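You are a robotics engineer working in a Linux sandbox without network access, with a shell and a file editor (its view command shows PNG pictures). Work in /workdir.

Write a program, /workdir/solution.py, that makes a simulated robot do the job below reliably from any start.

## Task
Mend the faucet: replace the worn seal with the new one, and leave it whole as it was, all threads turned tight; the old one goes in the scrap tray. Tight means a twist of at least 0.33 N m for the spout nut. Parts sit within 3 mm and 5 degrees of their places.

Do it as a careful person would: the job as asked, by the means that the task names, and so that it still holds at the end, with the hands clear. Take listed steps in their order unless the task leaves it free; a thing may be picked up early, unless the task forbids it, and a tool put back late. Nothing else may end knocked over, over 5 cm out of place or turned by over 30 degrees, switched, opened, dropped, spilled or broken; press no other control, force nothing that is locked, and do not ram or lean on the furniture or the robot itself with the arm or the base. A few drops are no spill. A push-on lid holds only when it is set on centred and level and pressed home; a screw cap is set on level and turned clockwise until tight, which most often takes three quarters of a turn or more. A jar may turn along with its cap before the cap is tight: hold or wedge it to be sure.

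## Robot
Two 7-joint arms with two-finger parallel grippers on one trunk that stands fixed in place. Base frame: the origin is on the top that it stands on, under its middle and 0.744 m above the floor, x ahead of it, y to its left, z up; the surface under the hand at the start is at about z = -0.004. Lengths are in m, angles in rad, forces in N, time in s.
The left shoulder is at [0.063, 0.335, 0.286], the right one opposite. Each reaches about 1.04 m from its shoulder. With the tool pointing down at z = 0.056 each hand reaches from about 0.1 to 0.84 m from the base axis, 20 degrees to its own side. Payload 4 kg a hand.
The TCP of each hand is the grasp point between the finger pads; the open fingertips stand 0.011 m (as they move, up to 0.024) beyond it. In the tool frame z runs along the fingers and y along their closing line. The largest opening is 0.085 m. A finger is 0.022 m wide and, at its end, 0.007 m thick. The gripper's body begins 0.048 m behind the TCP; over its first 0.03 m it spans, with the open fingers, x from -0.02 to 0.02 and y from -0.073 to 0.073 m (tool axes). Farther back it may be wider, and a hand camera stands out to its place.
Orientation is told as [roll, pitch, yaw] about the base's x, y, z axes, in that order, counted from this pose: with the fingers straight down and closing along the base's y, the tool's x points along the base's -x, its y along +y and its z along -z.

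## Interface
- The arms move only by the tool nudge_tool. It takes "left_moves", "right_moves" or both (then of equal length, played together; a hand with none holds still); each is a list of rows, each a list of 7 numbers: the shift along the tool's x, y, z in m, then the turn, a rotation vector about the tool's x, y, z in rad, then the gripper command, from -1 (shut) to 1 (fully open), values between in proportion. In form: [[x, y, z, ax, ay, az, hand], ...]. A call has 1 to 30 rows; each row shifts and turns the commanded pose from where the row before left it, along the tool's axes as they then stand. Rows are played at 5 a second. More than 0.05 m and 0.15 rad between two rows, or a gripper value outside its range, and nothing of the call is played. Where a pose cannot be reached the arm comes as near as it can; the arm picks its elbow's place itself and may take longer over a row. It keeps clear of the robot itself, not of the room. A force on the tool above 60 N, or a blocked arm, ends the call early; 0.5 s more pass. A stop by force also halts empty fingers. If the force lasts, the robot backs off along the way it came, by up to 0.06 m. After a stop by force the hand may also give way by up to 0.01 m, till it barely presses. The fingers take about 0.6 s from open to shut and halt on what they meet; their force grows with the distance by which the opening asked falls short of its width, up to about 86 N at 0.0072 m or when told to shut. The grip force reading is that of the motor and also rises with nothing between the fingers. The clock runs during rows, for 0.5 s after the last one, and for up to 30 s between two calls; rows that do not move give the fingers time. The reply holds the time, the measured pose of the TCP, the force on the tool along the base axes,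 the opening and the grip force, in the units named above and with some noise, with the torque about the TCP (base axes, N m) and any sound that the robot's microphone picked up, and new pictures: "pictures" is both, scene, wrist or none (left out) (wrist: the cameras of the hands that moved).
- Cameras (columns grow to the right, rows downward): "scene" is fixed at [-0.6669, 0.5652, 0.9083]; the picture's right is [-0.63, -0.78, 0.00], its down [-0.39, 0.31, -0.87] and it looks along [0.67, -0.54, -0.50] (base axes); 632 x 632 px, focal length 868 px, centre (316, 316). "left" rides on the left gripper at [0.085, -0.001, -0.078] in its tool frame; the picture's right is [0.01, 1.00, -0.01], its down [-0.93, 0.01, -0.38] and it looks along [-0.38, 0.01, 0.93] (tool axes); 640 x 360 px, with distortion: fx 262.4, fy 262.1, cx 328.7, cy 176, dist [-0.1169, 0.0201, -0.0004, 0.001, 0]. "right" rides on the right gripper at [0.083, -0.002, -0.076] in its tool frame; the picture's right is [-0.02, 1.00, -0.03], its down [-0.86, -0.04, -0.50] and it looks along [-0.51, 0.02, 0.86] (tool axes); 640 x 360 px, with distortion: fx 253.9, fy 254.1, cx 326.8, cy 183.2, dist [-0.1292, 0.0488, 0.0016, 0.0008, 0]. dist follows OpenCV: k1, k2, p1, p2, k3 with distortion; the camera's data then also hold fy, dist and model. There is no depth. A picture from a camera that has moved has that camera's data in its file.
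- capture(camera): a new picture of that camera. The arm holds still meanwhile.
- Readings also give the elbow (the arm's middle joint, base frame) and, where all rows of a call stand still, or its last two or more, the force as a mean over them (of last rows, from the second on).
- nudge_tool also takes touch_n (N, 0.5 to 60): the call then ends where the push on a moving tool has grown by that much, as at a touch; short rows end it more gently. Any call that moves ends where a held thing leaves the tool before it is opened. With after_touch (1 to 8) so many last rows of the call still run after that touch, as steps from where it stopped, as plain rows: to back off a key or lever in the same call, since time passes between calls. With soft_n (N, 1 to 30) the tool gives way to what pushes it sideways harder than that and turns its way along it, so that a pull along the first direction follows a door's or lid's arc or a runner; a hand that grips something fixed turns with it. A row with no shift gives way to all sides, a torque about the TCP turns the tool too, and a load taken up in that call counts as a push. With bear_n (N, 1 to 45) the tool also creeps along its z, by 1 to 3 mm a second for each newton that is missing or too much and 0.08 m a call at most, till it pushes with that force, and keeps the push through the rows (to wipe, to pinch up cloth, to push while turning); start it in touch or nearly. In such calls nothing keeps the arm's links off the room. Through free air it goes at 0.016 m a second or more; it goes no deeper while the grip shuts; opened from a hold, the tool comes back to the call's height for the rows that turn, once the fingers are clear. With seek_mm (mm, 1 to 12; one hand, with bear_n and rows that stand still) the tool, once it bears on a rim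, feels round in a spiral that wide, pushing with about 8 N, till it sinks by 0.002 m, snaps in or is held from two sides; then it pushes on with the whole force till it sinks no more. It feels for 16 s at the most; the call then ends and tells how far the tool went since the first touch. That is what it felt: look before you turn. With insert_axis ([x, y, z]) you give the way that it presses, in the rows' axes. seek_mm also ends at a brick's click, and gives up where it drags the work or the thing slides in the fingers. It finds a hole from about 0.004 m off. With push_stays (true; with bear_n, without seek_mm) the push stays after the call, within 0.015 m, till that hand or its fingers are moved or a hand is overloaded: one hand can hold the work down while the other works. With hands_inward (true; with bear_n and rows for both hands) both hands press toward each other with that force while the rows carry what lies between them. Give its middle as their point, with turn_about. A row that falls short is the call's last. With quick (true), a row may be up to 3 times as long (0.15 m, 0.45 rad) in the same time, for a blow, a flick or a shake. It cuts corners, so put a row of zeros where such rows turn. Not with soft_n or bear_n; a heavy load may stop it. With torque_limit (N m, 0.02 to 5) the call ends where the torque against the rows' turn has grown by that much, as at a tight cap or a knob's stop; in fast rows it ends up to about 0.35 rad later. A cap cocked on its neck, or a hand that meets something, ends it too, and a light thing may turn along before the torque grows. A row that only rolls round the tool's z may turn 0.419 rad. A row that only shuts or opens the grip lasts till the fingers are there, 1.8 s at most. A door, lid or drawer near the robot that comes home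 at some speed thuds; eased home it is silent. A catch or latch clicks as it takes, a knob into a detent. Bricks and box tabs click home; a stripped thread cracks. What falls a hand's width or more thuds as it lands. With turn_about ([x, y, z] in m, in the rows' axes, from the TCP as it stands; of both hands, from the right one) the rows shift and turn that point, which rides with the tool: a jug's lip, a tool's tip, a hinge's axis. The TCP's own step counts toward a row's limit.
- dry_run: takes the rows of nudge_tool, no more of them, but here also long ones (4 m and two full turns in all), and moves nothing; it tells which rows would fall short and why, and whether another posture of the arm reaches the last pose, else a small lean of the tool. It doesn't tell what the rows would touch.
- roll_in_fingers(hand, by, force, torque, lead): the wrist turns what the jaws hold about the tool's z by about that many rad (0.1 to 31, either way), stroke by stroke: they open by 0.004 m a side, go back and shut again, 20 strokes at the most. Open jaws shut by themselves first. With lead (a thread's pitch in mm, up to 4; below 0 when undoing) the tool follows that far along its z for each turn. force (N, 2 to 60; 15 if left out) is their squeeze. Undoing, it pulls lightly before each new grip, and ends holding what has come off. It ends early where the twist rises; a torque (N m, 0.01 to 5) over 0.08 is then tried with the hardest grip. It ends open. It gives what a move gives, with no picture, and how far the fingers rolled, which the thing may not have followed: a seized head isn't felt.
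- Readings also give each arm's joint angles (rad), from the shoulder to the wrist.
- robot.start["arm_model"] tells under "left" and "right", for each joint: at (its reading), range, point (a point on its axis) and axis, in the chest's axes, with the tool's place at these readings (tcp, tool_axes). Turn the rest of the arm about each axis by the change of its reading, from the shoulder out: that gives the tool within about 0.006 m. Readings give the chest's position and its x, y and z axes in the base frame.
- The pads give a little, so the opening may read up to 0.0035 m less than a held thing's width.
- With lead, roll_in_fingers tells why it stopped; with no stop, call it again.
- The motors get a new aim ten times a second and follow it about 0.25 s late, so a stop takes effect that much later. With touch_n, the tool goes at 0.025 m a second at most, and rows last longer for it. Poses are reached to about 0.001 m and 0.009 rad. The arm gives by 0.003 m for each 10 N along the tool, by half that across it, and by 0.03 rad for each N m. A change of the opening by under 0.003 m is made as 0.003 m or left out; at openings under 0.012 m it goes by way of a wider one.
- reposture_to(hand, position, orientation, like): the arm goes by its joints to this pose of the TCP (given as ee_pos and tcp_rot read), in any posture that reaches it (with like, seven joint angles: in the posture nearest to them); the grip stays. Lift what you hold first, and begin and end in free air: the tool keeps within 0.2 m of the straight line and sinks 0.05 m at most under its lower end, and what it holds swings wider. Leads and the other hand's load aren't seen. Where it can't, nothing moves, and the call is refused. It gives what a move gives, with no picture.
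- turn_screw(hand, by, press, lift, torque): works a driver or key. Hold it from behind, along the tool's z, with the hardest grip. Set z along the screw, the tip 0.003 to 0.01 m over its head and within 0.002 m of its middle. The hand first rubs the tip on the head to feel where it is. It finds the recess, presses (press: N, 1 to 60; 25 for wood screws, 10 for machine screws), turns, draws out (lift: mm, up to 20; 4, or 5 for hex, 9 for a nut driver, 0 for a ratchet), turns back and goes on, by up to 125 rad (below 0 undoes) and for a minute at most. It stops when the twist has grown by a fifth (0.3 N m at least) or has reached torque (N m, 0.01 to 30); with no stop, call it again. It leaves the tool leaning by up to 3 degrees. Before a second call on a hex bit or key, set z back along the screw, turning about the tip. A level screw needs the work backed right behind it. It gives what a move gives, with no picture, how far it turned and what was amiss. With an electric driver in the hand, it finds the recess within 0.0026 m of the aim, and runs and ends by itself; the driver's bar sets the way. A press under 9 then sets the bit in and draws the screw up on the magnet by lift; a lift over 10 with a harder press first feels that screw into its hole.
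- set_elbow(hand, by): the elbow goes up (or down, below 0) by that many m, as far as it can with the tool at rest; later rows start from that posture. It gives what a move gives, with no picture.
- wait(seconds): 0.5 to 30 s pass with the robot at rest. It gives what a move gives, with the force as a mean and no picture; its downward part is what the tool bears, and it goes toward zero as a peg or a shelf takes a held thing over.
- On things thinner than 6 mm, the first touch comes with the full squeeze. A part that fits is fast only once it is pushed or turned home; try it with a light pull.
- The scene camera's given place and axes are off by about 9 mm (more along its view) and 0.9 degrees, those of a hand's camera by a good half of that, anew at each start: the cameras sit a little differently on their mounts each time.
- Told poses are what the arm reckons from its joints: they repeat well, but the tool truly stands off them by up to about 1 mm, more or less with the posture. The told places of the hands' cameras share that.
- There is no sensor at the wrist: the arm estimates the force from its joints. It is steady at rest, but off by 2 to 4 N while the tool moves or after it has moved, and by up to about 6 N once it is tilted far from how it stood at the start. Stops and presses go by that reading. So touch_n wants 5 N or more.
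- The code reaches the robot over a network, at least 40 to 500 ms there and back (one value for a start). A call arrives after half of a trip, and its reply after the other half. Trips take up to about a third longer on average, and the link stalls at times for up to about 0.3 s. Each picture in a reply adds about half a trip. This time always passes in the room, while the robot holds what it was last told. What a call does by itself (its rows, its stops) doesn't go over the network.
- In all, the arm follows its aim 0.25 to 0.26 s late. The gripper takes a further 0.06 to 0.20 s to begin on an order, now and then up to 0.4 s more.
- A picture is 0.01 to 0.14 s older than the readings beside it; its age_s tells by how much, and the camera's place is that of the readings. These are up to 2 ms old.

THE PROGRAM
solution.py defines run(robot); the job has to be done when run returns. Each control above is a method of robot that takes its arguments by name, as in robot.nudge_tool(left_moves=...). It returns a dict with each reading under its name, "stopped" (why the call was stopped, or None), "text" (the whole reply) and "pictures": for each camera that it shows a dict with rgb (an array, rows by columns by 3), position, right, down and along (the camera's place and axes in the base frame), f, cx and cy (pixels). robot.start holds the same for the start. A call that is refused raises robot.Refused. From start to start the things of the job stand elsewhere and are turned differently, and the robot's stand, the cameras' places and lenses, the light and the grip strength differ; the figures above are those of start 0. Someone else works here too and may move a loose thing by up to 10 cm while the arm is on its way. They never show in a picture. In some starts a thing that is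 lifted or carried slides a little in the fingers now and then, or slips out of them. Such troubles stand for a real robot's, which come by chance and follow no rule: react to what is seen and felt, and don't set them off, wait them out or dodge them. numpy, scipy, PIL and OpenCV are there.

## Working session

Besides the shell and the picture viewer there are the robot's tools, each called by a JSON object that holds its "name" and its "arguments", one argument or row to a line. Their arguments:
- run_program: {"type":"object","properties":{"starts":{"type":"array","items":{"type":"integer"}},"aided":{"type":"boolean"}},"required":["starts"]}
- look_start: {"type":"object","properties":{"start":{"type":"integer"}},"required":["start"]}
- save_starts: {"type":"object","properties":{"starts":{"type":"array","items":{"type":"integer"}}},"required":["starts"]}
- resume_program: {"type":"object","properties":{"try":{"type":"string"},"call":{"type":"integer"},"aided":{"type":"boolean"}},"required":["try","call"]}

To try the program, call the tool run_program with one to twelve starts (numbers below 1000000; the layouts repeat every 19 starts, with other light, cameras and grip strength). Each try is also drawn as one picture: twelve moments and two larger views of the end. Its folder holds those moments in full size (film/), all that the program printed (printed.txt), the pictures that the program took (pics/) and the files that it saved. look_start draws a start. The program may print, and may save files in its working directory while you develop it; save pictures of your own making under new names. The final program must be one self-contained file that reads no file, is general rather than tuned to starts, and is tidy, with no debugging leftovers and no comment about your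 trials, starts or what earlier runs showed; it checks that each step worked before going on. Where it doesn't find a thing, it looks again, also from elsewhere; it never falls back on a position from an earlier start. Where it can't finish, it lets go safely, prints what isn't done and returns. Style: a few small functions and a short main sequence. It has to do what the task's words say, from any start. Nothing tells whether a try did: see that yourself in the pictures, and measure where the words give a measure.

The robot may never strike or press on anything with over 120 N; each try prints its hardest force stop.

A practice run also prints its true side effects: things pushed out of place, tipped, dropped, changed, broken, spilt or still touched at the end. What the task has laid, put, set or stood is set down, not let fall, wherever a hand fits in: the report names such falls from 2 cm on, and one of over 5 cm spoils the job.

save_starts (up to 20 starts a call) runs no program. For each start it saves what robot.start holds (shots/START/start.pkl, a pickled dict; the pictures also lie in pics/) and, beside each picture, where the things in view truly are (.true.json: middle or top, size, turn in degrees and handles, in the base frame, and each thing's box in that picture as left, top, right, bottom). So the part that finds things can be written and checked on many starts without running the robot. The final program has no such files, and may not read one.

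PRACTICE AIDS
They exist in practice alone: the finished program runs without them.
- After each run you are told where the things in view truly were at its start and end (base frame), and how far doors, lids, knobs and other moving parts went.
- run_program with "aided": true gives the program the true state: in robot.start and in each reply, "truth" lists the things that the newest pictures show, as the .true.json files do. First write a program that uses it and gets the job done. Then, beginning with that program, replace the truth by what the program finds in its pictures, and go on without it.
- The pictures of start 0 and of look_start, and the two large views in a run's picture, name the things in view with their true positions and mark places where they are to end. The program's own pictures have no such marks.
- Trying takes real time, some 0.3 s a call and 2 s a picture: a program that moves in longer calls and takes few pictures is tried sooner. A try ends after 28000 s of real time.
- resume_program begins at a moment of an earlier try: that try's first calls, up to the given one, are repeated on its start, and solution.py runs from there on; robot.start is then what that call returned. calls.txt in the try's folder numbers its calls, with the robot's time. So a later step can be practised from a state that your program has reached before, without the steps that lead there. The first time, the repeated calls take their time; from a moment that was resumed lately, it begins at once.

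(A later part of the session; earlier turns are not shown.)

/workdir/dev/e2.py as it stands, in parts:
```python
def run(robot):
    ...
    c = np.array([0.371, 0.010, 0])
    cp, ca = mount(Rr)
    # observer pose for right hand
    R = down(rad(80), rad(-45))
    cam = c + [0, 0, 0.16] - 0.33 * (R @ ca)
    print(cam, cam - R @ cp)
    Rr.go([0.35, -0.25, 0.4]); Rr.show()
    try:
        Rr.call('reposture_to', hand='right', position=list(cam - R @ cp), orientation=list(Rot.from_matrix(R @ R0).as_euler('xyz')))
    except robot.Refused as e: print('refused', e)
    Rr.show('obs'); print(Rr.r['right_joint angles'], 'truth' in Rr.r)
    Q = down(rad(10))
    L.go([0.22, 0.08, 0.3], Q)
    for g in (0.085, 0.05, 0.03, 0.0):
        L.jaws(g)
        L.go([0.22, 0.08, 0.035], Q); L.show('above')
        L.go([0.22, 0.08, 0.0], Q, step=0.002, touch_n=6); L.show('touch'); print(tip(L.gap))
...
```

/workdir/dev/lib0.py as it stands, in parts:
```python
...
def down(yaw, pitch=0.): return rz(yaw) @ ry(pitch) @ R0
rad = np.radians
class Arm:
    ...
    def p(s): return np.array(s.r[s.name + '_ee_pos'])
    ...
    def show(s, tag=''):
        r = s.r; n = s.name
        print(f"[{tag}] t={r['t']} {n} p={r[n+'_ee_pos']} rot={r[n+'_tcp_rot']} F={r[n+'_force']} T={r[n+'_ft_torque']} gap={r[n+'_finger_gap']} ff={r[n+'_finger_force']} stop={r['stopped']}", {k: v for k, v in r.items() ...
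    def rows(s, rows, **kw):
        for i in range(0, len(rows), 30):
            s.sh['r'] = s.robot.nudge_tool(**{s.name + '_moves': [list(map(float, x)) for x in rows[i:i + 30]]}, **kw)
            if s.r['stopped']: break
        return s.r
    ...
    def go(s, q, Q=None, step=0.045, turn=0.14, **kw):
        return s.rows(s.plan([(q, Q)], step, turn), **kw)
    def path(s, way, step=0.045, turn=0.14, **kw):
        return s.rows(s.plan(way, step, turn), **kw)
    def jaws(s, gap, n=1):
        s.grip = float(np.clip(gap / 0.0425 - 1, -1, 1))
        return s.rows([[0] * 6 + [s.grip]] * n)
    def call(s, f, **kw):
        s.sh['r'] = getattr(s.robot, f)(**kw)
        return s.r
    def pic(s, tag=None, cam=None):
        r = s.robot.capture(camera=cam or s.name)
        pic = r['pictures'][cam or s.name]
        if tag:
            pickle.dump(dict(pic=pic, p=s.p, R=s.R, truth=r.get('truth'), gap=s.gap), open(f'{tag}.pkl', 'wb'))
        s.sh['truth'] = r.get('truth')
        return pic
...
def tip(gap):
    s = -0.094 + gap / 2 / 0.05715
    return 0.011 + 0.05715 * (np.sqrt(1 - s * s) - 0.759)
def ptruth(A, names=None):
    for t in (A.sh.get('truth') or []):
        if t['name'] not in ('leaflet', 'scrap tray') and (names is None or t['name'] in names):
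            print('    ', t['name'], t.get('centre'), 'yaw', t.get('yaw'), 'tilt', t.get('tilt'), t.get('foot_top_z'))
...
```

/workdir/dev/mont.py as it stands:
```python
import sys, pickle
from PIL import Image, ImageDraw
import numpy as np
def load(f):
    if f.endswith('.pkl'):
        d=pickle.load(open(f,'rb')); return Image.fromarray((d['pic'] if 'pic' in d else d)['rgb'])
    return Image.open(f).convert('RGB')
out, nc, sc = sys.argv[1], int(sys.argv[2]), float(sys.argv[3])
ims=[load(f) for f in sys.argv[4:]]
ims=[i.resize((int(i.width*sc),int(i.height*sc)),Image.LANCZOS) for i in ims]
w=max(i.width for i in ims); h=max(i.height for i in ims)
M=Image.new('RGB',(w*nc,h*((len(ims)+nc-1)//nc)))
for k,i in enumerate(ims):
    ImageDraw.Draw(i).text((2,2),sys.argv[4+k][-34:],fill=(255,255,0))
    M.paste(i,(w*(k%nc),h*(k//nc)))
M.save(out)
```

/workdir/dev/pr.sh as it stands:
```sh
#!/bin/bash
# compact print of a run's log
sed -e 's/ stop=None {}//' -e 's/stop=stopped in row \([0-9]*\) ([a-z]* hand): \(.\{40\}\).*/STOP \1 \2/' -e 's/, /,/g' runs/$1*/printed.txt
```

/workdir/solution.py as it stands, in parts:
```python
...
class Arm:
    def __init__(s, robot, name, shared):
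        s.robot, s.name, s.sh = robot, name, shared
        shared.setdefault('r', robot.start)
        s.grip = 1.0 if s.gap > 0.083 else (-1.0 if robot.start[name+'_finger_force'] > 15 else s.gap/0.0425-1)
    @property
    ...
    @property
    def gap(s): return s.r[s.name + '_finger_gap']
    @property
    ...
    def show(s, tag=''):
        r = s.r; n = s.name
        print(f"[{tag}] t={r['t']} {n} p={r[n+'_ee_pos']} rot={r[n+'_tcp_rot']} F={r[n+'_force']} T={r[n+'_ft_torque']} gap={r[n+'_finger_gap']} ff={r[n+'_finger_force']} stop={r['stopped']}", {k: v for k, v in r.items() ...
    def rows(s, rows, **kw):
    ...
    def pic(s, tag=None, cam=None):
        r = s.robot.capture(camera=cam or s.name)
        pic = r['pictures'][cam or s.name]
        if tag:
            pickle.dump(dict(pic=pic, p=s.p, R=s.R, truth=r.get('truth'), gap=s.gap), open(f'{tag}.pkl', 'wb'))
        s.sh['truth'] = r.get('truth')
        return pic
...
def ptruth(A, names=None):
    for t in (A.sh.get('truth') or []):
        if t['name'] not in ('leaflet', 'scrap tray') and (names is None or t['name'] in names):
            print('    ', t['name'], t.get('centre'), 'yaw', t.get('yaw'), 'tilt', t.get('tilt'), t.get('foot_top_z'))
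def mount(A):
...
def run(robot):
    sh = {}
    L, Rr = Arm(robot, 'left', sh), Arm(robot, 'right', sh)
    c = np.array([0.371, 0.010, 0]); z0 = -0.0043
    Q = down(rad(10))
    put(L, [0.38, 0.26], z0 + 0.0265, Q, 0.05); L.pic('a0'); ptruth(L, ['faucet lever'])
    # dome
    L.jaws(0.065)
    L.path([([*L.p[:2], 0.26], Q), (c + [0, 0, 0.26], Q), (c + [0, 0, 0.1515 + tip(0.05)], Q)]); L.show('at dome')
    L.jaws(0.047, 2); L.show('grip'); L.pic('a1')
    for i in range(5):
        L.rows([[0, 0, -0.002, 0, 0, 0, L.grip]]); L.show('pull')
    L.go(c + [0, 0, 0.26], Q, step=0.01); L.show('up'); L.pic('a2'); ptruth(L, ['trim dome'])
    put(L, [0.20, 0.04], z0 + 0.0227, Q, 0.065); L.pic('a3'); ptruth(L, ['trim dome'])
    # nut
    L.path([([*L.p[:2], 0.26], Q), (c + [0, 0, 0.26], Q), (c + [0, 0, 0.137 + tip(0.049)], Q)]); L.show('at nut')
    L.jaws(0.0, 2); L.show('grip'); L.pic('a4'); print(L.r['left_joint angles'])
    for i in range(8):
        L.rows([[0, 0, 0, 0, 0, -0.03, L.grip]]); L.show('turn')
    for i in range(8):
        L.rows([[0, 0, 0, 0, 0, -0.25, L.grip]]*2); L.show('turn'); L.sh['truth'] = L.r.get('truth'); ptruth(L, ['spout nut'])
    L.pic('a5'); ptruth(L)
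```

View /workdir/v/a.png

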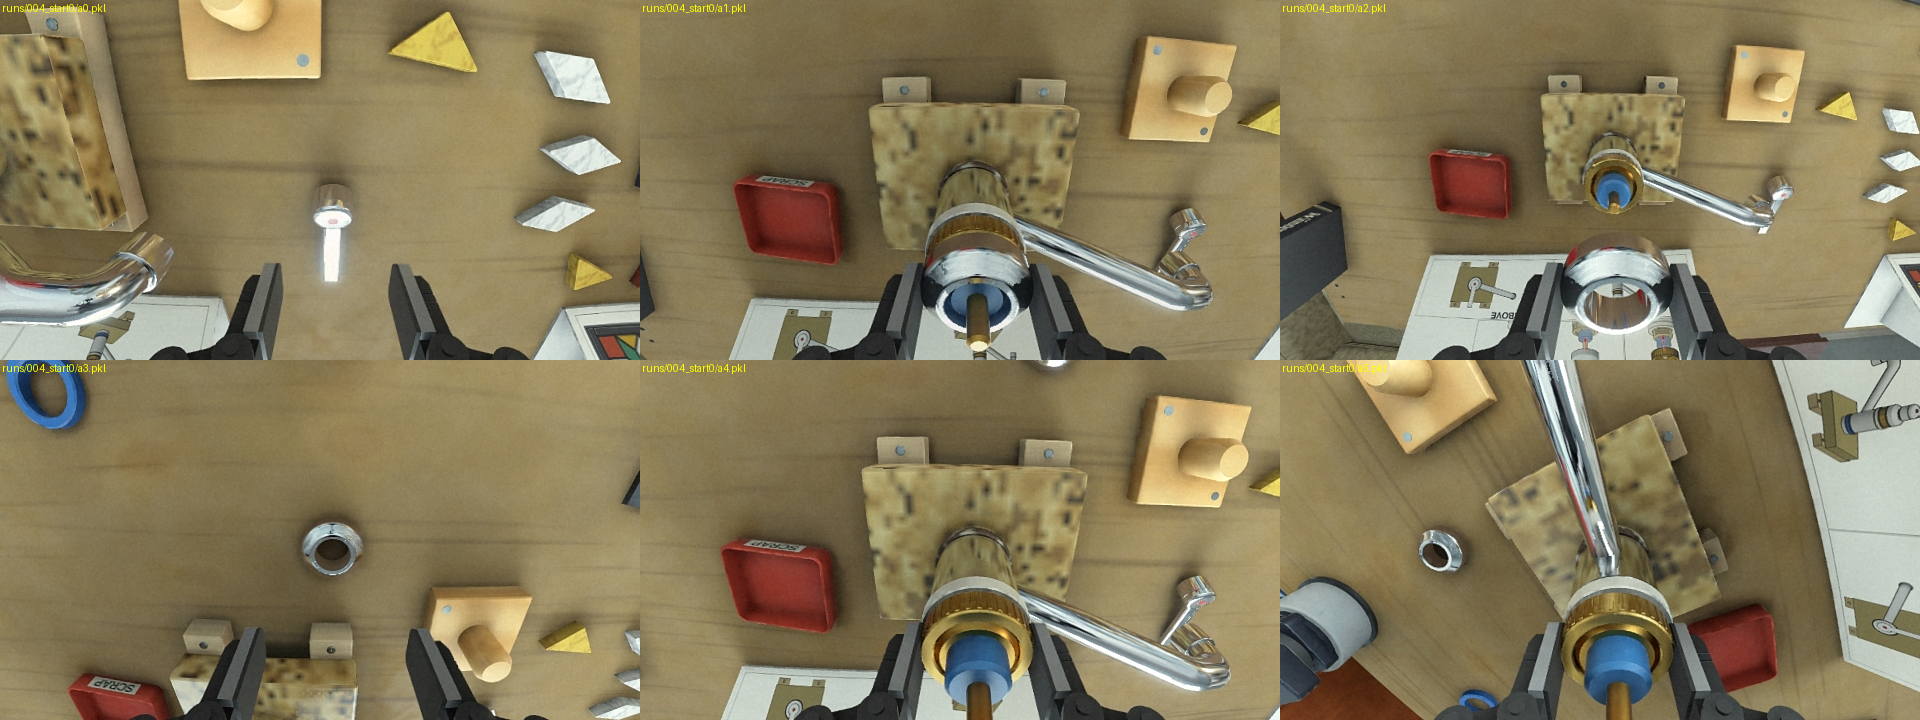

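```bash
cd /workdir; cat >> dev/lib0.py <<'EOF'
def put(L, xy, h, Q, gap):
    L.path([([*L.p[:2], 0.26], None), ([*xy, 0.26], Q), ([*xy, h + 0.008], Q)])
    L.go([*xy, h - 0.006], Q, step=0.002, touch_n=6); L.show('touch')
    L.jaws(gap)
    L.go([*xy, 0.12], Q)
def tr(L, *names):
    L.sh['truth'] = L.r.get('truth'); ptruth(L, names or None)
EOF
cat > dev/e4.py <<'EOF'
def run(robot):
    sh = {}
    L, Rr = Arm(robot, 'left', sh), Arm(robot, 'right', sh)
    c = np.array([0.371, 0.010, 0]); z0 = -0.0043
    Q = down(rad(10))
    L.jaws(0.06)
    L.go(c + [0, 0, 0.159], down(rad(120))); L.show()
    for k in range(8):
        r = L.call('roll_in_fingers', hand='left', by=-3.0, force=25, lead=-1.5); L.show('roll'); tr(L, 'spout nut', 'spout')
        if L.gap < 0.05: break
    print(r['text'])
    L.grip = (L.gap - 0.002) / 0.0425 - 1
    L.pic('b0')
    L.go(c + [0, 0, 0.24], None, step=0.01, touch_n=15); L.show('up'); L.pic('b1'); tr(L, 'spout nut')
    put(L, [0.20, -0.06], z0 + 0.02, Q, 0.065); L.pic('b2'); tr(L, 'spout nut')
    L.path([([*L.p[:2], 0.26], Q), (c + [0, 0, 0.26], Q), (c + [0, 0, 0.127 + tip(0.053)], Q)]); L.show('at ring')
    L.jaws(0.05, 2); L.show('grip'); L.pic('b3')
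    for i in range(3):
        L.rows([[0, 0, -0.002, 0, 0, 0, L.grip]]); L.show('pull')
    L.go(c + [0, 0, 0.24], None, step=0.01); L.show('up'); L.pic('b4'); tr(L, 'slip ring', 'spout')
    put(L, [0.29, -0.13], z0 + 0.022, Q, 0.07); L.pic('b5'); tr(L)
EOF
cat dev/lib0.py dev/e4.py > solution.py
```

```text
(no output)
```

{"name": "resume_program", "arguments": {
  "try": "004_start0",
  "call": 83,
  "aided": true
}}

```text
start 0: the program ran to its end; ended at 380 s after 39 calls; force stops 0; side effects: faucet nut was turned back after it was tightened; picture: runs/005_start0/film.png
truly, at the start (base frame, m): new seal middle [0.112, -0.19, 0.001], turned 76.0 degrees; spout middle [0.378, 0.083, 0.109], turned 85.0 degrees; slip ring middle [0.371, 0.01, 0.13], turned -80.0 degrees; spout nut middle [0.371, 0.01, 0.142], turned -80.0 degrees; trim dome middle [0.371, 0.01, 0.159], turned -80.0 degrees; faucet lever middle [0.404, 0.016, 0.191], turned -80.0 degrees; worn seal middle [0.371, 0.01, 0.065], turned -80.0 degrees; scrap tray top [0.465, -0.177, -0.001], turned -86.0 degrees; leaflet middle [0.67, -0.024, 0.135], turned -77.0 degrees
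truly, at the end (base frame, m): new seal middle [0.112, -0.19, 0.001], turned 76.0 degrees; spout middle [0.376, 0.084, 0.108], turned 86.0 degrees; slip ring middle [0.372, 0.01, 0.131], turned -77.0 degrees; spout nut middle [0.371, 0.01, 0.148], turned 102.0 degrees; trim dome middle [0.2, 0.04, 0.004], turned -86.0 degrees; faucet lever middle [0.423, 0.265, 0.006], turned -82.0 degrees; worn seal middle [0.371, 0.01, 0.065], turned -80.0 degrees; scrap tray middle [0.465, -0.177, 0.008], turned -86.0 degrees; leaflet middle [0.67, -0.024, 0.135], turned -77.0 degrees; book winter cooking middle [0.632, -0.457, 0.096], turned -100.0 degrees; yellow triangle tile middle [0.256, 0.309, 0.002], turned 90.0 degrees
finger_force: 0.0
right_joint angles: [-0.449, 0.117, -0.131, 2.307, -0.901, 1.079, -0.829]
right_elbow: [0.1009, -0.3561, 0.7041]
chest position: [-0.0, 0.0001, 0.2857]
chest axes: [[1.0, 0.0, 0.0], [0.0, 1.0, 0.0], [0.0, 0.0, 1.0]]
fingers rolled: -3.002
strokes: 3
[up] t=322.9 left p=[0.3703, 0.0102, 0.2405] rot=[-0.014, 0.002, -1.101] F=[-0.7, -0.5, 0.8] T=[-0.17, -0.14, -0.23] gap=0.0671 ff=0.0 stop=None {}
     spout nut [0.371, 0.01, 0.148] yaw 102.0 tilt 0 [0.141, 0.155]
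[touch] t=353.9 left p=[0.2637, -0.034, 0.2597] rot=[-0.005, 0.0, -0.304] F=[0.0, 0.4, 1.2] T=[-0.23, 0.07, 0.0] gap=0.0671 ff=0.1 stop=None {}
     spout nut [0.371, 0.01, 0.148] yaw 102.0 tilt 0 [0.141, 0.155]
[at ring] t=356.7 left p=[0.2637, -0.034, 0.2596] rot=[-0.005, 0.0, -0.304] F=[-0.1, 0.6, 1.1] T=[-0.24, 0.05, 0.0] gap=0.064 ff=0.1 stop=None {}
[grip] t=357.8 left p=[0.2637, -0.034, 0.2596] rot=[-0.005, 0.0, -0.304] F=[-0.2, 0.4, 1.1] T=[-0.23, 0.04, -0.01] gap=0.0499 ff=0.1 stop=None {}
[pull] t=358.6 left p=[0.2639, -0.034, 0.2617] rot=[-0.005, 0.0, -0.304] F=[-0.4, -1.1, 0.7] T=[-0.06, -0.02, -0.04] gap=0.0499 ff=0.1 stop=None {}
[pull] t=359.4 left p=[0.2638, -0.0341, 0.2638] rot=[-0.005, 0.0, -0.304] F=[-1.5, -0.6, 2.0] T=[-0.18, -0.21, -0.11] gap=0.0499 ff=0.0 stop=None {}
[pull] t=360.1 left p=[0.2636, -0.0341, 0.2657] rot=[-0.005, 0.0, -0.304] F=[-1.3, 1.0, 2.2] T=[-0.46, -0.14, -0.09] gap=0.0499 ff=0.1 stop=None {}
[up] t=363.1 left p=[0.3707, 0.0112, 0.2393] rot=[-0.005, 0.002, -0.304] F=[-3.5, 0.3, 1.5] T=[-0.11, -0.65, -0.17] gap=0.0499 ff=0.2 stop=None {}
     spout [0.376, 0.084, 0.108] yaw 86.0 tilt 1 [0.067, 0.149]
     slip ring [0.372, 0.01, 0.131] yaw -77.0 tilt 1 [0.126, 0.136]
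[touch] t=377.6 left p=[0.3133, -0.0733, 0.1731] rot=[-0.02, -0.003, -0.017] F=[-0.8, -0.7, 1.7] T=[-0.07, -0.14, 0.07] gap=0.0499 ff=0.0 stop=None {}
     new seal [0.112, -0.19, 0.001] yaw 76.0 tilt 0 [-0.004, 0.005]
     spout [0.376, 0.084, 0.108] yaw 86.0 tilt 1 [0.067, 0.149]
     slip ring [0.372, 0.01, 0.131] yaw -77.0 tilt 1 [0.126, 0.136]
     spout nut [0.371, 0.01, 0.148] yaw 102.0 tilt 0 [0.141, 0.155]
     trim dome [0.2, 0.04, 0.004] yaw -86.0 tilt 0 [-0.004, 0.013]
     faucet lever [0.423, 0.265, 0.006] yaw -82.0 tilt 27 [-0.035, 0.047]
     worn seal [0.371, 0.01, 0.065] yaw -80.0 tilt 0 [0.06, 0.07]
     book winter cooking [0.632, -0.457, 0.096] yaw -100.0 tilt 0 [-0.004, 0.196]
     yellow triangle tile [0.256, 0.309, 0.002] yaw 90.0 tilt 0 [-0.004, 0.009]
```

```bash
cd /workdir; dev/pr.sh 005 | grep -v '^\(right\|chest\)' | head -30 | cut -c1-330; tail -40 runs/005_start0/calls.txt | tr '\n' ';'; python3 dev/mont.py v/a.png 3 1 runs/005_start0/b[012].pkl runs/005_start0/film/{09,10,11}*
```

```text
[] t=106.1 left p=[0.3725,0.0121,0.159] rot=[-0.003,-0.005,2.096] F=[-2.0,-1.9,0.1] T=[0.18,-0.37,-0.03] gap=0.0605 ff=0.0
[roll] t=117.3 left p=[0.371,0.0081,0.1596] rot=[-0.004,0.007,-1.19] F=[-1.0,1.2,0.3] T=[-0.3,-0.15,-0.12] gap=0.0704 ff=0.1 stop=None {'fingers rolled': -3.002,'strokes': 2}
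     spout [0.376,0.084,0.108] yaw 86.0 tilt 1 [0.067,0.149]
     spout nut [0.371,0.01,0.143] yaw -25.0 tilt 0 [0.136,0.15]
[roll] t=136.9 left p=[0.371,0.009,0.1598] rot=[0.005,0.007,-0.283] F=[1.7,0.0,2.0] T=[-0.18,0.19,0.04] gap=0.07 ff=0.0 stop=None {'fingers rolled': -3.002,'strokes': 2}
     spout [0.376,0.084,0.108] yaw 86.0 tilt 1 [0.067,0.149]
     spout nut [0.371,0.01,0.144] yaw 148.0 tilt 0 [0.137,0.151]
[roll] t=167.3 left p=[0.3709,0.009,0.1597] rot=[0.002,0.002,-0.421] F=[-1.6,1.0,2.0] T=[-0.21,-0.36,-0.08] gap=0.07 ff=0.1 stop=None {'fingers rolled': -3.002,'strokes': 3}
     spout [0.376,0.084,0.108] yaw 86.0 tilt 1 [0.067,0.149]
     spout nut [0.371,0.01,0.145] yaw -39.0 tilt 0 [0.138,0.152]
[roll] t=197.7 left p=[0.3705,0.0091,0.1602] rot=[0.003,-0.003,-0.555] F=[-0.2,-0.4,0.2] T=[-0.07,-0.12,-0.08] gap=0.07 ff=0.0 stop=None {'fingers rolled': -3.002,'strokes': 3}
     spout [0.376,0.084,0.108] yaw 86.0 tilt 1 [0.067,0.149]
     spout nut [0.371,0.01,0.146] yaw 133.0 tilt 0 [0.139,0.152]
[roll] t=227.8 left p=[0.3704,0.0093,0.1608] rot=[0.0,0.002,-0.688] F=[-0.8,0.0,1.1] T=[-0.06,-0.24,-0.17] gap=0.07 ff=0.1 stop=None {'fingers rolled': -3.002,'strokes': 3}
     spout [0.376,0.084,0.108] yaw 86.0 tilt 1 [0.067,0.149]
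     spout nut [0.371,0.01,0.146] yaw -55.0 tilt 0 [0.139,0.153]
[roll] t=257.2 left p=[0.3702,0.0093,0.1615] rot=[-0.005,0.003,-0.827] F=[1.9,-2.2,0.8] T=[0.12,0.22,-0.1] gap=0.07 ff=0.1 stop=None {'fingers rolled': -3.002,'strokes': 3}
     spout [0.376,0.084,0.108] yaw 86.0 tilt 1 [0.067,0.149]
     spout nut [0.371,0.01,0.147] yaw 118.0 tilt 0 [0.14,0.154]
[roll] t=287.6 left p=[0.3701,0.0101,0.1617] rot=[-0.012,0.003,-0.963] F=[-1.3,-1.2,0.2] T=[-0.01,-0.31,-0.14] gap=0.07 ff=0.0 stop=None {'fingers rolled': -3.002,'strokes': 3}
     spout [0.376,0.084,0.108] yaw 86.0 tilt 1 [0.067,0.149]
     spout nut [0.371,0.01,0.148] yaw -70.0 tilt 0 [0.141,0.155]
[roll] t=319.2 left p=[0.3706,0.0094,0.1626] rot=[-0.014,0.002,-1.099] F=[-0.4,-0.6,1.2] T=[-0.08,-0.06,0.0] gap=0.07 ff=0.1 stop=None {'fingers rolled': -3.002,'strokes': 3}
     spout [0.376,0.084,0.108] yaw 86.0 tilt 1 [0.067,0.149]
     spout nut [0.371,0.01,0.148] yaw 102.0 tilt 0 [0.141,0.155]
t: 319.2
left_ee_pos: [0.3706,0.0094,0.1626]
left_tcp_rot: [-0.014,0.002,-1.099]
left_force: [-0.4,-0.6,1.2]
left_mean force: [-0.45,-0.58,1.16]
83 100.6 s nudge_tool;84 102.1 s nudge_tool;85 106.1 s nudge_tool;86 117.3 s roll_in_fingers;87 136.9 s roll_in_fingers;88 167.3 s roll_in_fingers;89 197.7 s roll_in_fingers;90 227.8 s roll_in_fingers;91 257.2 s roll_in_fingers;92 287.6 s roll_in_fingers;93 319.2 s roll_in_fingers;94 319.2 s capture;95 322.9 s nudge_tool;96 323.0 s capture;97 325.2 s nudge_tool;98 331.7 s nudge_tool;99 338.2 s nudge_tool;100 344.8 s nudge_tool;101 351.3 s nudge_tool;102 353.9 s nudge_tool;103 355.1 s nudge_tool;104 355.9 s nudge_tool;105 355.9 s capture;106 356.7 s nudge_tool;107 357.8 s nudge_tool;108 357.9 s capture;109 358.6 s nudge_tool;110 359.4 s nudge_tool;111 360.1 s nudge_tool;112 363.1 s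 nudge_tool;113 363.1 s capture;114 364.9 s nudge_tool;115 368.4 s nudge_tool;116 371.1 s nudge_tool;117 373.5 s nudge_tool;118 375.6 s nudge_tool;119 377.6 s nudge_tool;120 378.7 s nudge_tool;121 379.5 s nudge_tool;122 379.5 s capture;
```

View /workdir/v/a.png

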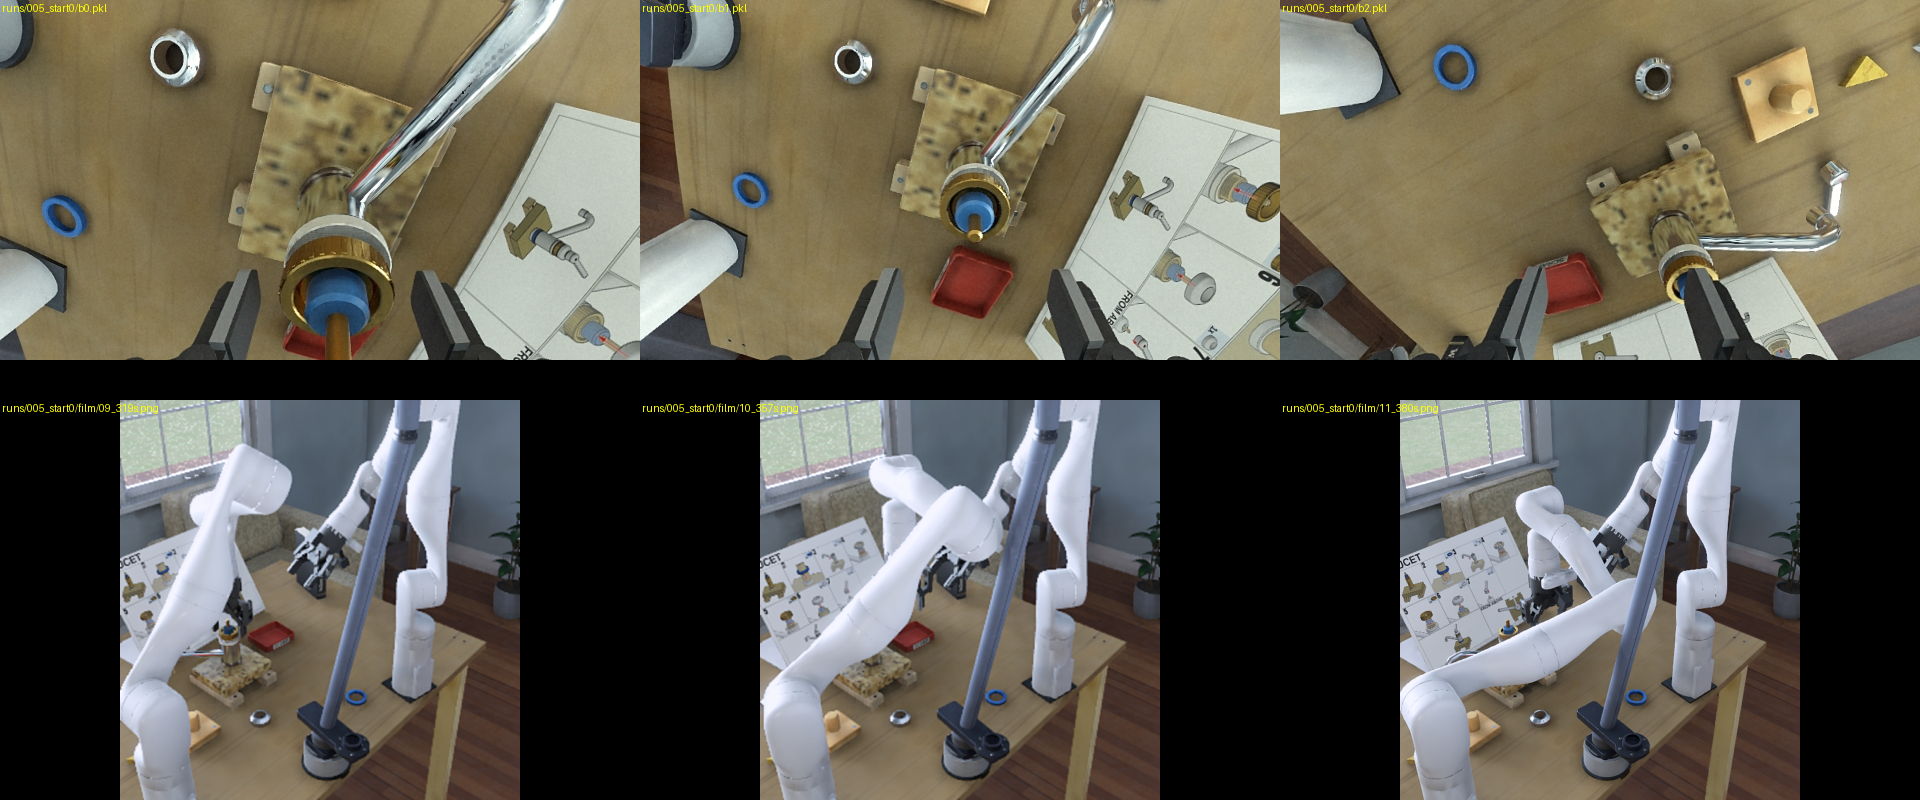

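```bash
cd /workdir
cat > dev/lib0.py <<'EOF'
import numpy as np, cv2, pickle, time
from scipy.spatial.transform import Rotation as Rot
np.set_printoptions(precision=4, suppress=True, linewidth=200)
R0 = np.diag([-1., 1., -1.])
UP = np.array([0, 0, 1.])
def rz(a): return Rot.from_rotvec([0, 0, a]).as_matrix()
def ry(a): return Rot.from_rotvec([0, a, 0]).as_matrix()
def rx(a): return Rot.from_rotvec([a, 0, 0]).as_matrix()
def down(yaw, pitch=0.): return rz(yaw) @ ry(pitch) @ R0
rad = np.radians
def f1(v, k=1, n=1): return '[' + ' '.join(f'{x*k:.{n}f}' for x in v) + ']'

class Arm:
    def __init__(s, robot, name, shared):
        s.robot, s.name, s.sh = robot, name, shared
        shared.setdefault('r', robot.start)
        ff = robot.start[name+'_finger_force']
        s.grip = 1.0 if s.gap > 0.083 else (-1.0 if ff > 70 else (s.gap - (0.003 if ff > 10 else 0))/0.0425-1)
        s.sync()
    def sync(s): s.cp, s.cR = s.p, s.R
    @property
    def r(s): return s.sh['r']
    @property
    def p(s): return np.array(s.r[s.name + '_ee_pos'])
    @property
    def R(s): return Rot.from_euler('xyz', s.r[s.name + '_tcp_rot']).as_matrix() @ R0
    @property
    def gap(s): return s.r[s.name + '_finger_gap']
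    @property
    def q(s): return np.array(s.r[s.name + '_joint angles'])
    @property
    def F(s): return np.array(s.r[s.name + '_force'])
    def show(s, tag='', q=False):
        r = s.r; n = s.name
        ex = {k: v for k, v in r.items() if not k.startswith(('left_', 'right_', 'chest', 'stopped', 'left joints', 'right joints')) and k not in ('t', 'text', 'pictures', 'truth', 'arm_model')}
        print(f"[{tag}] t={r['t']} {n[0]} p={f1(s.p,1e3)} e={f1(s.p-s.cp,1e3)} er={f1(Rot.from_matrix(s.R@s.cR.T).as_rotvec(),1e3,0)} F={f1(s.F)} T={f1(r[n+'_ft_torque'],1,2)} gap={s.gap*1e3:.1f} ff={r[n+'_finger_force']:.0f}", f1(s.q,1,2) if q else '', (r['stopped'] or '')[:70], ex or '')
    def rows(s, rows, **kw):
        for i in range(0, len(rows), 30):
            s.sh['r'] = s.robot.nudge_tool(**{s.name + '_moves': [list(map(float, x)) for x in rows[i:i + 30]]}, **kw)
            for x in rows[i:i + 30]:
                s.cp = s.cp + s.cR @ np.array(x[:3]); s.cR = s.cR @ Rot.from_rotvec(x[3:6]).as_matrix()
            if s.r['stopped']: s.sync(); break
        return s.r
    def plan(s, way, step=0.045, turn=0.14):
        p, R = s.cp, s.cR
        rows = []
        for q, Q in way:
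            Q = R if Q is None else Q
            q = np.array(q, float)
            w = Rot.from_matrix(R.T @ Q).as_rotvec()
            n = max(1, int(np.ceil(max(np.linalg.norm(q - p) / step, np.linalg.norm(w) / turn))))
            d = (q - p) / n
            for i in range(n):
                rows.append([*(R.T @ d), *(w / n), s.grip])
                R = R @ Rot.from_rotvec(w / n).as_matrix()
            p = q
        return rows
    def go(s, q, Q=None, step=0.045, turn=0.14, **kw):
        return s.rows(s.plan([(q, Q)], step, turn), **kw)
    def path(s, way, step=0.045, turn=0.14, **kw):
        return s.rows(s.plan(way, step, turn), **kw)
    def spin(s, a, dz=0, per=0.4, **kw):
        n = int(np.ceil(abs(a) / per))
        return s.rows([[0, 0, dz / n, 0, 0, a / n, s.grip]] * n, **kw)
    def jaws(s, gap, n=1):
        s.grip = float(np.clip(gap / 0.0425 - 1, -1, 1))
        return s.rows([[0] * 6 + [s.grip]] * n)
    def call(s, f, **kw):
        s.sh['r'] = getattr(s.robot, f)(**kw)
        return s.r
    def repost(s, p, R, like=None):
        kw = {} if like is None else dict(like=[float(x) for x in like])
        s.call('reposture_to', hand=s.name, position=[float(x) for x in p], orientation=[float(x) for x in Rot.from_matrix(R @ R0).as_euler('xyz')], **kw)
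        s.cp, s.cR = np.array(p, float), R
    def pic(s, tag=None, cam=None):
        r = s.robot.capture(camera=cam or s.name)
        pic = r['pictures'][cam or s.name]
        if tag:
            pickle.dump(dict(pic=pic, p=s.p, R=s.R, truth=r.get('truth'), gap=s.gap), open(f'{tag}.pkl', 'wb'))
        return pic
def truth(r): return {t['name']: t for t in (r.get('truth') or [])}
def tip(gap):
    s = -0.094 + gap / 2 / 0.05715
    return 0.011 + 0.05715 * (np.sqrt(1 - s * s) - 0.759)
def tr(A, *names):
    for t in (A.r.get('truth') or []):
        if t['name'] in names:
            print('    ', t['name'], t.get('centre'), 'yaw', t.get('yaw'), 'tilt', t.get('tilt'), t.get('foot_top_z'))
def mount(A):
    pic = A.pic()
    return A.R.T @ (pic['position'] - A.p), A.R.T @ pic['along']
def put(L, xy, h, Q, gap):
    L.path([([*L.p[:2], 0.26], None), ([*xy, 0.26], Q), ([*xy, h + 0.008], Q)])
    L.go([*xy, h - 0.006], Q, step=0.002, touch_n=6); L.show('touch')
    L.jaws(gap)
    L.go([*xy, 0.12], Q)
EOF
cat > dev/e5.py <<'EOF'
def run(robot):
    sh = {}
    L, Rr = Arm(robot, 'left', sh), Arm(robot, 'right', sh)
    c = np.array([0.371, 0.010, 0]); z0 = -0.0043
    Q = down(rad(10))
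    Rr.go([0.35, -0.4, 0.35], down(rad(90))); Rr.show('park', 1)
    z = 0.1642
    L.go(c + [0, 0, z], down(rad(-63))); L.show('', 1)
    L.jaws(0.058)
    for k in range(5):
        L.spin(2.7 - L.q[6]); L.show('back', 1)
        L.jaws(0.045); L.show('grip')
        try:
            L.spin(-np.pi, -0.00075)
        except robot.Refused as e:
            print(e); L.spin(-np.pi); L.go(L.cp + UP * 0.00075)
        L.show('turned', 1); tr(L, 'spout nut')
        L.go(L.cp + UP * 0.003); L.show('tug')
        if L.p[2] - L.cp[2] > -0.001: break
        L.go(L.cp - UP * 0.003)
        L.jaws(0.058)
    L.pic('b0')
    L.go(c + [0, 0, 0.24], None, step=0.01); L.show('up'); L.pic('b1'); tr(L, 'spout nut')
    L.spin(2.0 - L.q[6])
    put(L, [0.20, -0.06], z0 + 0.02, Q, 0.065); L.pic('b2'); tr(L, 'spout nut')
    L.path([([*L.p[:2], 0.26], Q), (c + [0, 0, 0.26], Q), (c + [0, 0, 0.127 + tip(0.053)], Q)]); L.show('at ring', 1)
    L.jaws(0.05, 1); L.show('grip'); L.pic('b3')
    for i in range(2):
        L.rows([[0, 0, -0.002, 0, 0, 0, L.grip]]); L.show('pull')
    L.go(c + [0, 0, 0.24], None, step=0.01); L.show('up'); L.pic('b4'); tr(L, 'slip ring', 'spout')
    put(L, [0.29, -0.13], z0 + 0.022, Q, 0.07); L.pic('b5')
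    L.path([([*L.p[:2], 0.26], Q), (c + [0, 0, 0.26], Q), (c + [0, 0, 0.15], Q)]); L.show('at spout', 1)
    L.go(c + [0, 0, 0.11], step=0.002, touch_n=6); L.show('palm'); L.pic('b6')
    L.go(c + [0, 0, 0.25]); L.pic('b7')
EOF
cat dev/lib0.py dev/e5.py > solution.py
```

```text
(no output)
```

{"name": "resume_program", "arguments": {
  "try": "005_start0",
  "call": 93,
  "aided": true
}}

```text
start 0: the program ran to its end; ended at 400 s after 51 calls; force stops 0; side effects: none; picture: runs/006_start0/film.png
truly, at the start (base frame, m): new seal middle [0.112, -0.19, 0.001], turned 76.0 degrees; spout middle [0.378, 0.083, 0.109], turned 85.0 degrees; slip ring middle [0.371, 0.01, 0.13], turned -80.0 degrees; spout nut middle [0.371, 0.01, 0.142], turned -80.0 degrees; trim dome middle [0.371, 0.01, 0.159], turned -80.0 degrees; faucet lever middle [0.404, 0.016, 0.191], turned -80.0 degrees; worn seal middle [0.371, 0.01, 0.065], turned -80.0 degrees; scrap tray top [0.465, -0.177, -0.001], turned -86.0 degrees; leaflet middle [0.67, -0.024, 0.135], turned -77.0 degrees
truly, at the end (base frame, m): new seal middle [0.112, -0.19, 0.001], turned 76.0 degrees; spout middle [0.376, 0.084, 0.108], turned 86.0 degrees; slip ring middle [0.29, -0.13, 0.0], turned -77.0 degrees; spout nut middle [0.2, -0.061, 0.002], turned -79.0 degrees; trim dome middle [0.2, 0.04, 0.004], turned -86.0 degrees; faucet lever middle [0.423, 0.265, 0.006], turned -82.0 degrees; worn seal middle [0.371, 0.01, 0.065], turned -80.0 degrees; scrap tray top [0.465, -0.177, -0.001], turned -86.0 degrees; scrap tray middle [0.465, -0.177, 0.008], turned -86.0 degrees; leaflet middle [0.67, -0.024, 0.135], turned -77.0 degrees; book winter cooking middle [0.632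, -0.457, 0.096], turned -100.0 degrees; yellow triangle tile middle [0.256, 0.309, 0.002], turned 90.0 degrees
4 2 7] F=[-2.8 1.0 -3.4] T=[-0.44 0.01 -0.05] gap=48.8 ff=33   
[back] t=358.2 l p=[371.5 9.8 166.5] e=[0.5 -0.2 0.0] er=[-2 -2 6] F=[-1.1 0.2 2.3] T=[-0.21 -0.33 -0.12] gap=58.1 ff=0 [0.07 0.92 -1.36 1.70 0.93 1.33 1.31]  
[grip] t=359.1 l p=[371.1 10.7 166.7] e=[0.1 0.7 0.2] er=[2 -2 7] F=[-0.2 1.6 1.7] T=[-0.11 -0.43 -0.12] gap=48.8 ff=33   
[turned] t=361.8 l p=[369.5 9.0 168.0] e=[-1.5 -1.0 0.8] er=[-3 -3 12] F=[-3.1 0.0 0.2] T=[0.12 -0.18 -0.15] gap=48.8 ff=33 [1.45 0.64 1.03 1.75 -0.60 1.10 -0.45]  
     spout nut [0.371, 0.01, 0.152] yaw 102.0 tilt 0 [0.145, 0.159]
[tug] t=362.6 l p=[370.3 9.5 170.1] e=[-0.7 -0.5 -0.1] er=[-2 -2 7] F=[-2.3 -1.8 -1.7] T=[0.03 -0.31 -0.10] gap=48.8 ff=33   
[up] t=364.6 l p=[370.4 10.2 241.2] e=[-0.6 0.2 1.2] er=[0 -2 5] F=[1.1 -1.4 -1.1] T=[0.12 0.05 -0.06] gap=48.8 ff=33   
     spout nut [0.372, 0.011, 0.225] yaw 102.0 tilt 1 [0.218, 0.232]
[touch] t=372.5 l p=[201.1 -60.6 18.7] e=[0.0 0.0 0.0] er=[0 0 0] F=[-1.9 0.1 3.2] T=[-0.12 -0.51 -0.09] gap=48.8 ff=33  stopped in row 6 (left hand): the force on the tool changed by as much 
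     spout nut [0.2, -0.061, 0.002] yaw -79.0 tilt 0 [-0.004, 0.009]
[at ring] t=377.8 l p=[370.1 10.1 147.4] e=[-0.9 0.1 -0.3] er=[0 0 -2] F=[-0.3 -0.2 1.9] T=[-0.15 -0.07 -0.06] gap=64.9 ff=0 [0.15 0.78 -1.09 1.73 0.76 1.12 1.49]  
[grip] t=379.7 l p=[370.5 10.1 147.8] e=[-0.5 0.1 0.1] er=[-2 -0 0] F=[-1.0 0.2 3.4] T=[-0.28 -0.16 -0.03] gap=52.4 ff=17   
[pull] t=380.5 l p=[370.4 10.1 148.5] e=[-0.6 0.1 -1.2] er=[0 0 -2] F=[-0.8 0.2 1.0] T=[-0.25 -0.11 -0.04] gap=52.4 ff=16   
[pull] t=381.2 l p=[370.1 10.1 151.2] e=[-0.9 0.1 -0.5] er=[-2 -0 0] F=[-0.7 -1.2 0.2] T=[0.04 -0.15 -0.12] gap=52.4 ff=17   
[up] t=383.6 l p=[370.1 10.3 239.6] e=[-0.9 0.3 -0.4] er=[-2 -0 -2] F=[0.1 -0.8 1.9] T=[0.07 -0.09 -0.19] gap=52.4 ff=17   
     spout [0.376, 0.084, 0.108] yaw 86.0 tilt 1 [0.066, 0.149]
     slip ring [0.371, 0.01, 0.223] yaw -77.0 tilt 1 [0.218, 0.228]
[touch] t=389.2 l p=[289.1 -130.5 17.3] e=[0.0 0.0 0.0] er=[0 0 0] F=[-0.1 0.5 3.5] T=[-0.19 -0.10 0.04] gap=52.4 ff=17  stopped in row 7 (left hand): the force on the tool changed by as much 
[at spout] t=395.8 l p=[371.1 10.5 149.5] e=[0.1 0.5 -0.5] er=[0 0 -2] F=[-0.7 -0.8 2.1] T=[0.05 -0.12 -0.01] gap=70.0 ff=0 [0.15 0.77 -1.07 1.72 0.74 1.12 1.50]  
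[palm] t=398.1 l p=[371.4 9.8 137.9] e=[0.0 0.0 0.0] er=[0 0 0] F=[1.0 0.3 1.5] T=[-0.09 0.21 -0.05] gap=70.0 ff=0  stopped in row 9 (left hand): the force on the tool changed by as much
```

```bash
cd /workdir; head -21 runs/006_start0/printed.txt | cut -c1-200; tail -2 runs/006_start0/calls.txt; python3 dev/mont.py v/a.png 3 1 runs/006_start0/b[124567].pkl
```

```text
[park] t=320.9 r p=[349.7 -400.3 350.5] e=[-0.3 -0.3 0.5] er=[2 0 2] F=[2.1 2.3 -1.4] T=[-0.24 0.21 0.18] gap=85.1 ff=0 [-0.38 -0.03 -0.14 1.74 -0.01 1.42 -1.32]  
[] t=321.8 l p=[371.1 10.2 164.7] e=[0.1 0.2 0.5] er=[-4 -0 -0] F=[-0.4 -0.6 0.4] T=[-0.11 -0.17 -0.02] gap=70.0 ff=0 [1.45 0.65 1.03 1.75 -0.62 1.10 -2.25]  
[back] t=327.3 l p=[371.7 9.8 164.5] e=[0.7 -0.2 0.3] er=[-3 1 -1] F=[-1.2 0.3 2.0] T=[-0.15 -0.24 -0.04] gap=58.1 ff=0 [0.07 0.92 -1.36 1.70 0.93 1.32 1.29]  
[grip] t=328.2 l p=[370.5 10.4 164.4] e=[-0.5 0.4 0.2] er=[-1 2 1] F=[-1.4 0.1 1.8] T=[-0.11 -0.20 0.02] gap=48.8 ff=34   
[turned] t=331.7 l p=[370.0 9.4 164.9] e=[-1.0 -0.6 -0.1] er=[-4 0 -4] F=[-2.7 -2.5 -0.5] T=[-0.34 0.01 0.19] gap=48.8 ff=33 [1.45 0.64 1.02 1.76 -0.61 1.10 -0.45]  
     spout nut [0.371, 0.01, 0.149] yaw -78.0 tilt 0 [0.142, 0.156]
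[tug] t=332.4 l p=[369.9 9.4 165.0] e=[-1.1 -0.6 -3.0] er=[-4 0 -4] F=[-1.2 -3.5 -6.8] T=[-0.44 -0.03 0.19] gap=48.8 ff=32   
[back] t=337.8 l p=[372.1 10.2 165.4] e=[1.1 0.2 0.4] er=[-2 -4 -1] F=[-1.9 -0.7 1.4] T=[-0.04 -0.35 -0.10] gap=58.1 ff=0 [0.07 0.92 -1.36 1.70 0.93 1.32 1.30]  
[grip] t=338.7 l p=[370.6 10.3 165.4] e=[-0.4 0.3 0.4] er=[1 -3 -0] F=[-0.7 0.4 1.5] T=[-0.16 -0.21 -0.08] gap=48.8 ff=33   
[turned] t=342.2 l p=[370.0 9.5 165.9] e=[-1.0 -0.5 0.2] er=[-3 -1 -4] F=[-3.4 -2.9 0.4] T=[-0.22 -0.20 0.01] gap=48.8 ff=33 [1.45 0.64 1.02 1.76 -0.61 1.10 -0.44]  
     spout nut [0.371, 0.01, 0.15] yaw 102.0 tilt 0 [0.143, 0.157]
[tug] t=342.9 l p=[370.0 9.5 166.0] e=[-1.0 -0.5 -2.7] er=[-3 -1 -4] F=[-1.9 -4.0 -6.1] T=[-0.28 -0.21 -0.01] gap=48.8 ff=33   
[back] t=348.2 l p=[371.5 10.0 165.4] e=[0.5 0.0 -0.3] er=[-3 -1 3] F=[0.7 0.0 1.6] T=[-0.23 -0.03 -0.06] gap=58.1 ff=0 [0.07 0.92 -1.36 1.70 0.93 1.32 1.30]  
[grip] t=349.2 l p=[371.3 10.6 165.6] e=[0.3 0.6 -0.1] er=[0 -2 3] F=[1.3 2.5 2.1] T=[-0.27 -0.10 -0.01] gap=48.8 ff=33   
[turned] t=352.0 l p=[369.6 9.2 166.2] e=[-1.4 -0.8 -0.3] er=[-4 2 7] F=[-3.8 1.9 0.9] T=[-0.43 0.03 -0.05] gap=48.8 ff=33 [1.45 0.64 1.02 1.75 -0.61 1.10 -0.45]  
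     spout nut [0.371, 0.01, 0.151] yaw -78.0 tilt 0 [0.144, 0.158]
[tug] t=352.8 l p=[369.6 9.2 166.2] e=[-1.4 -0.8 -3.3] er=[-4 2 7] F=[-2.8 1.0 -3.4] T=[-0.44 0.01 -0.05] gap=48.8 ff=33   
[back] t=358.2 l p=[371.5 9.8 166.5] e=[0.5 -0.2 0.0] er=[-2 -2 6] F=[-1.1 0.2 2.3] T=[-0.21 -0.33 -0.12] gap=58.1 ff=0 [0.07 0.92 -1.36 1.70 0.93 1.33 1.31]  
[grip] t=359.1 l p=[371.1 10.7 166.7] e=[0.1 0.7 0.2] er=[2 -2 7] F=[-0.2 1.6 1.7] T=[-0.11 -0.43 -0.12] gap=48.8 ff=33   
[turned] t=361.8 l p=[369.5 9.0 168.0] e=[-1.5 -1.0 0.8] er=[-3 -3 12] F=[-3.1 0.0 0.2] T=[0.12 -0.18 -0.15] gap=48.8 ff=33 [1.45 0.64 1.03 1.75 -0.60 1.10 -0.45]  
     spout nut [0.371, 0.01, 0.152] yaw 102.0 tilt 0 [0.145, 0.159]
143 399.4 s nudge_tool
144 399.5 s capture
```

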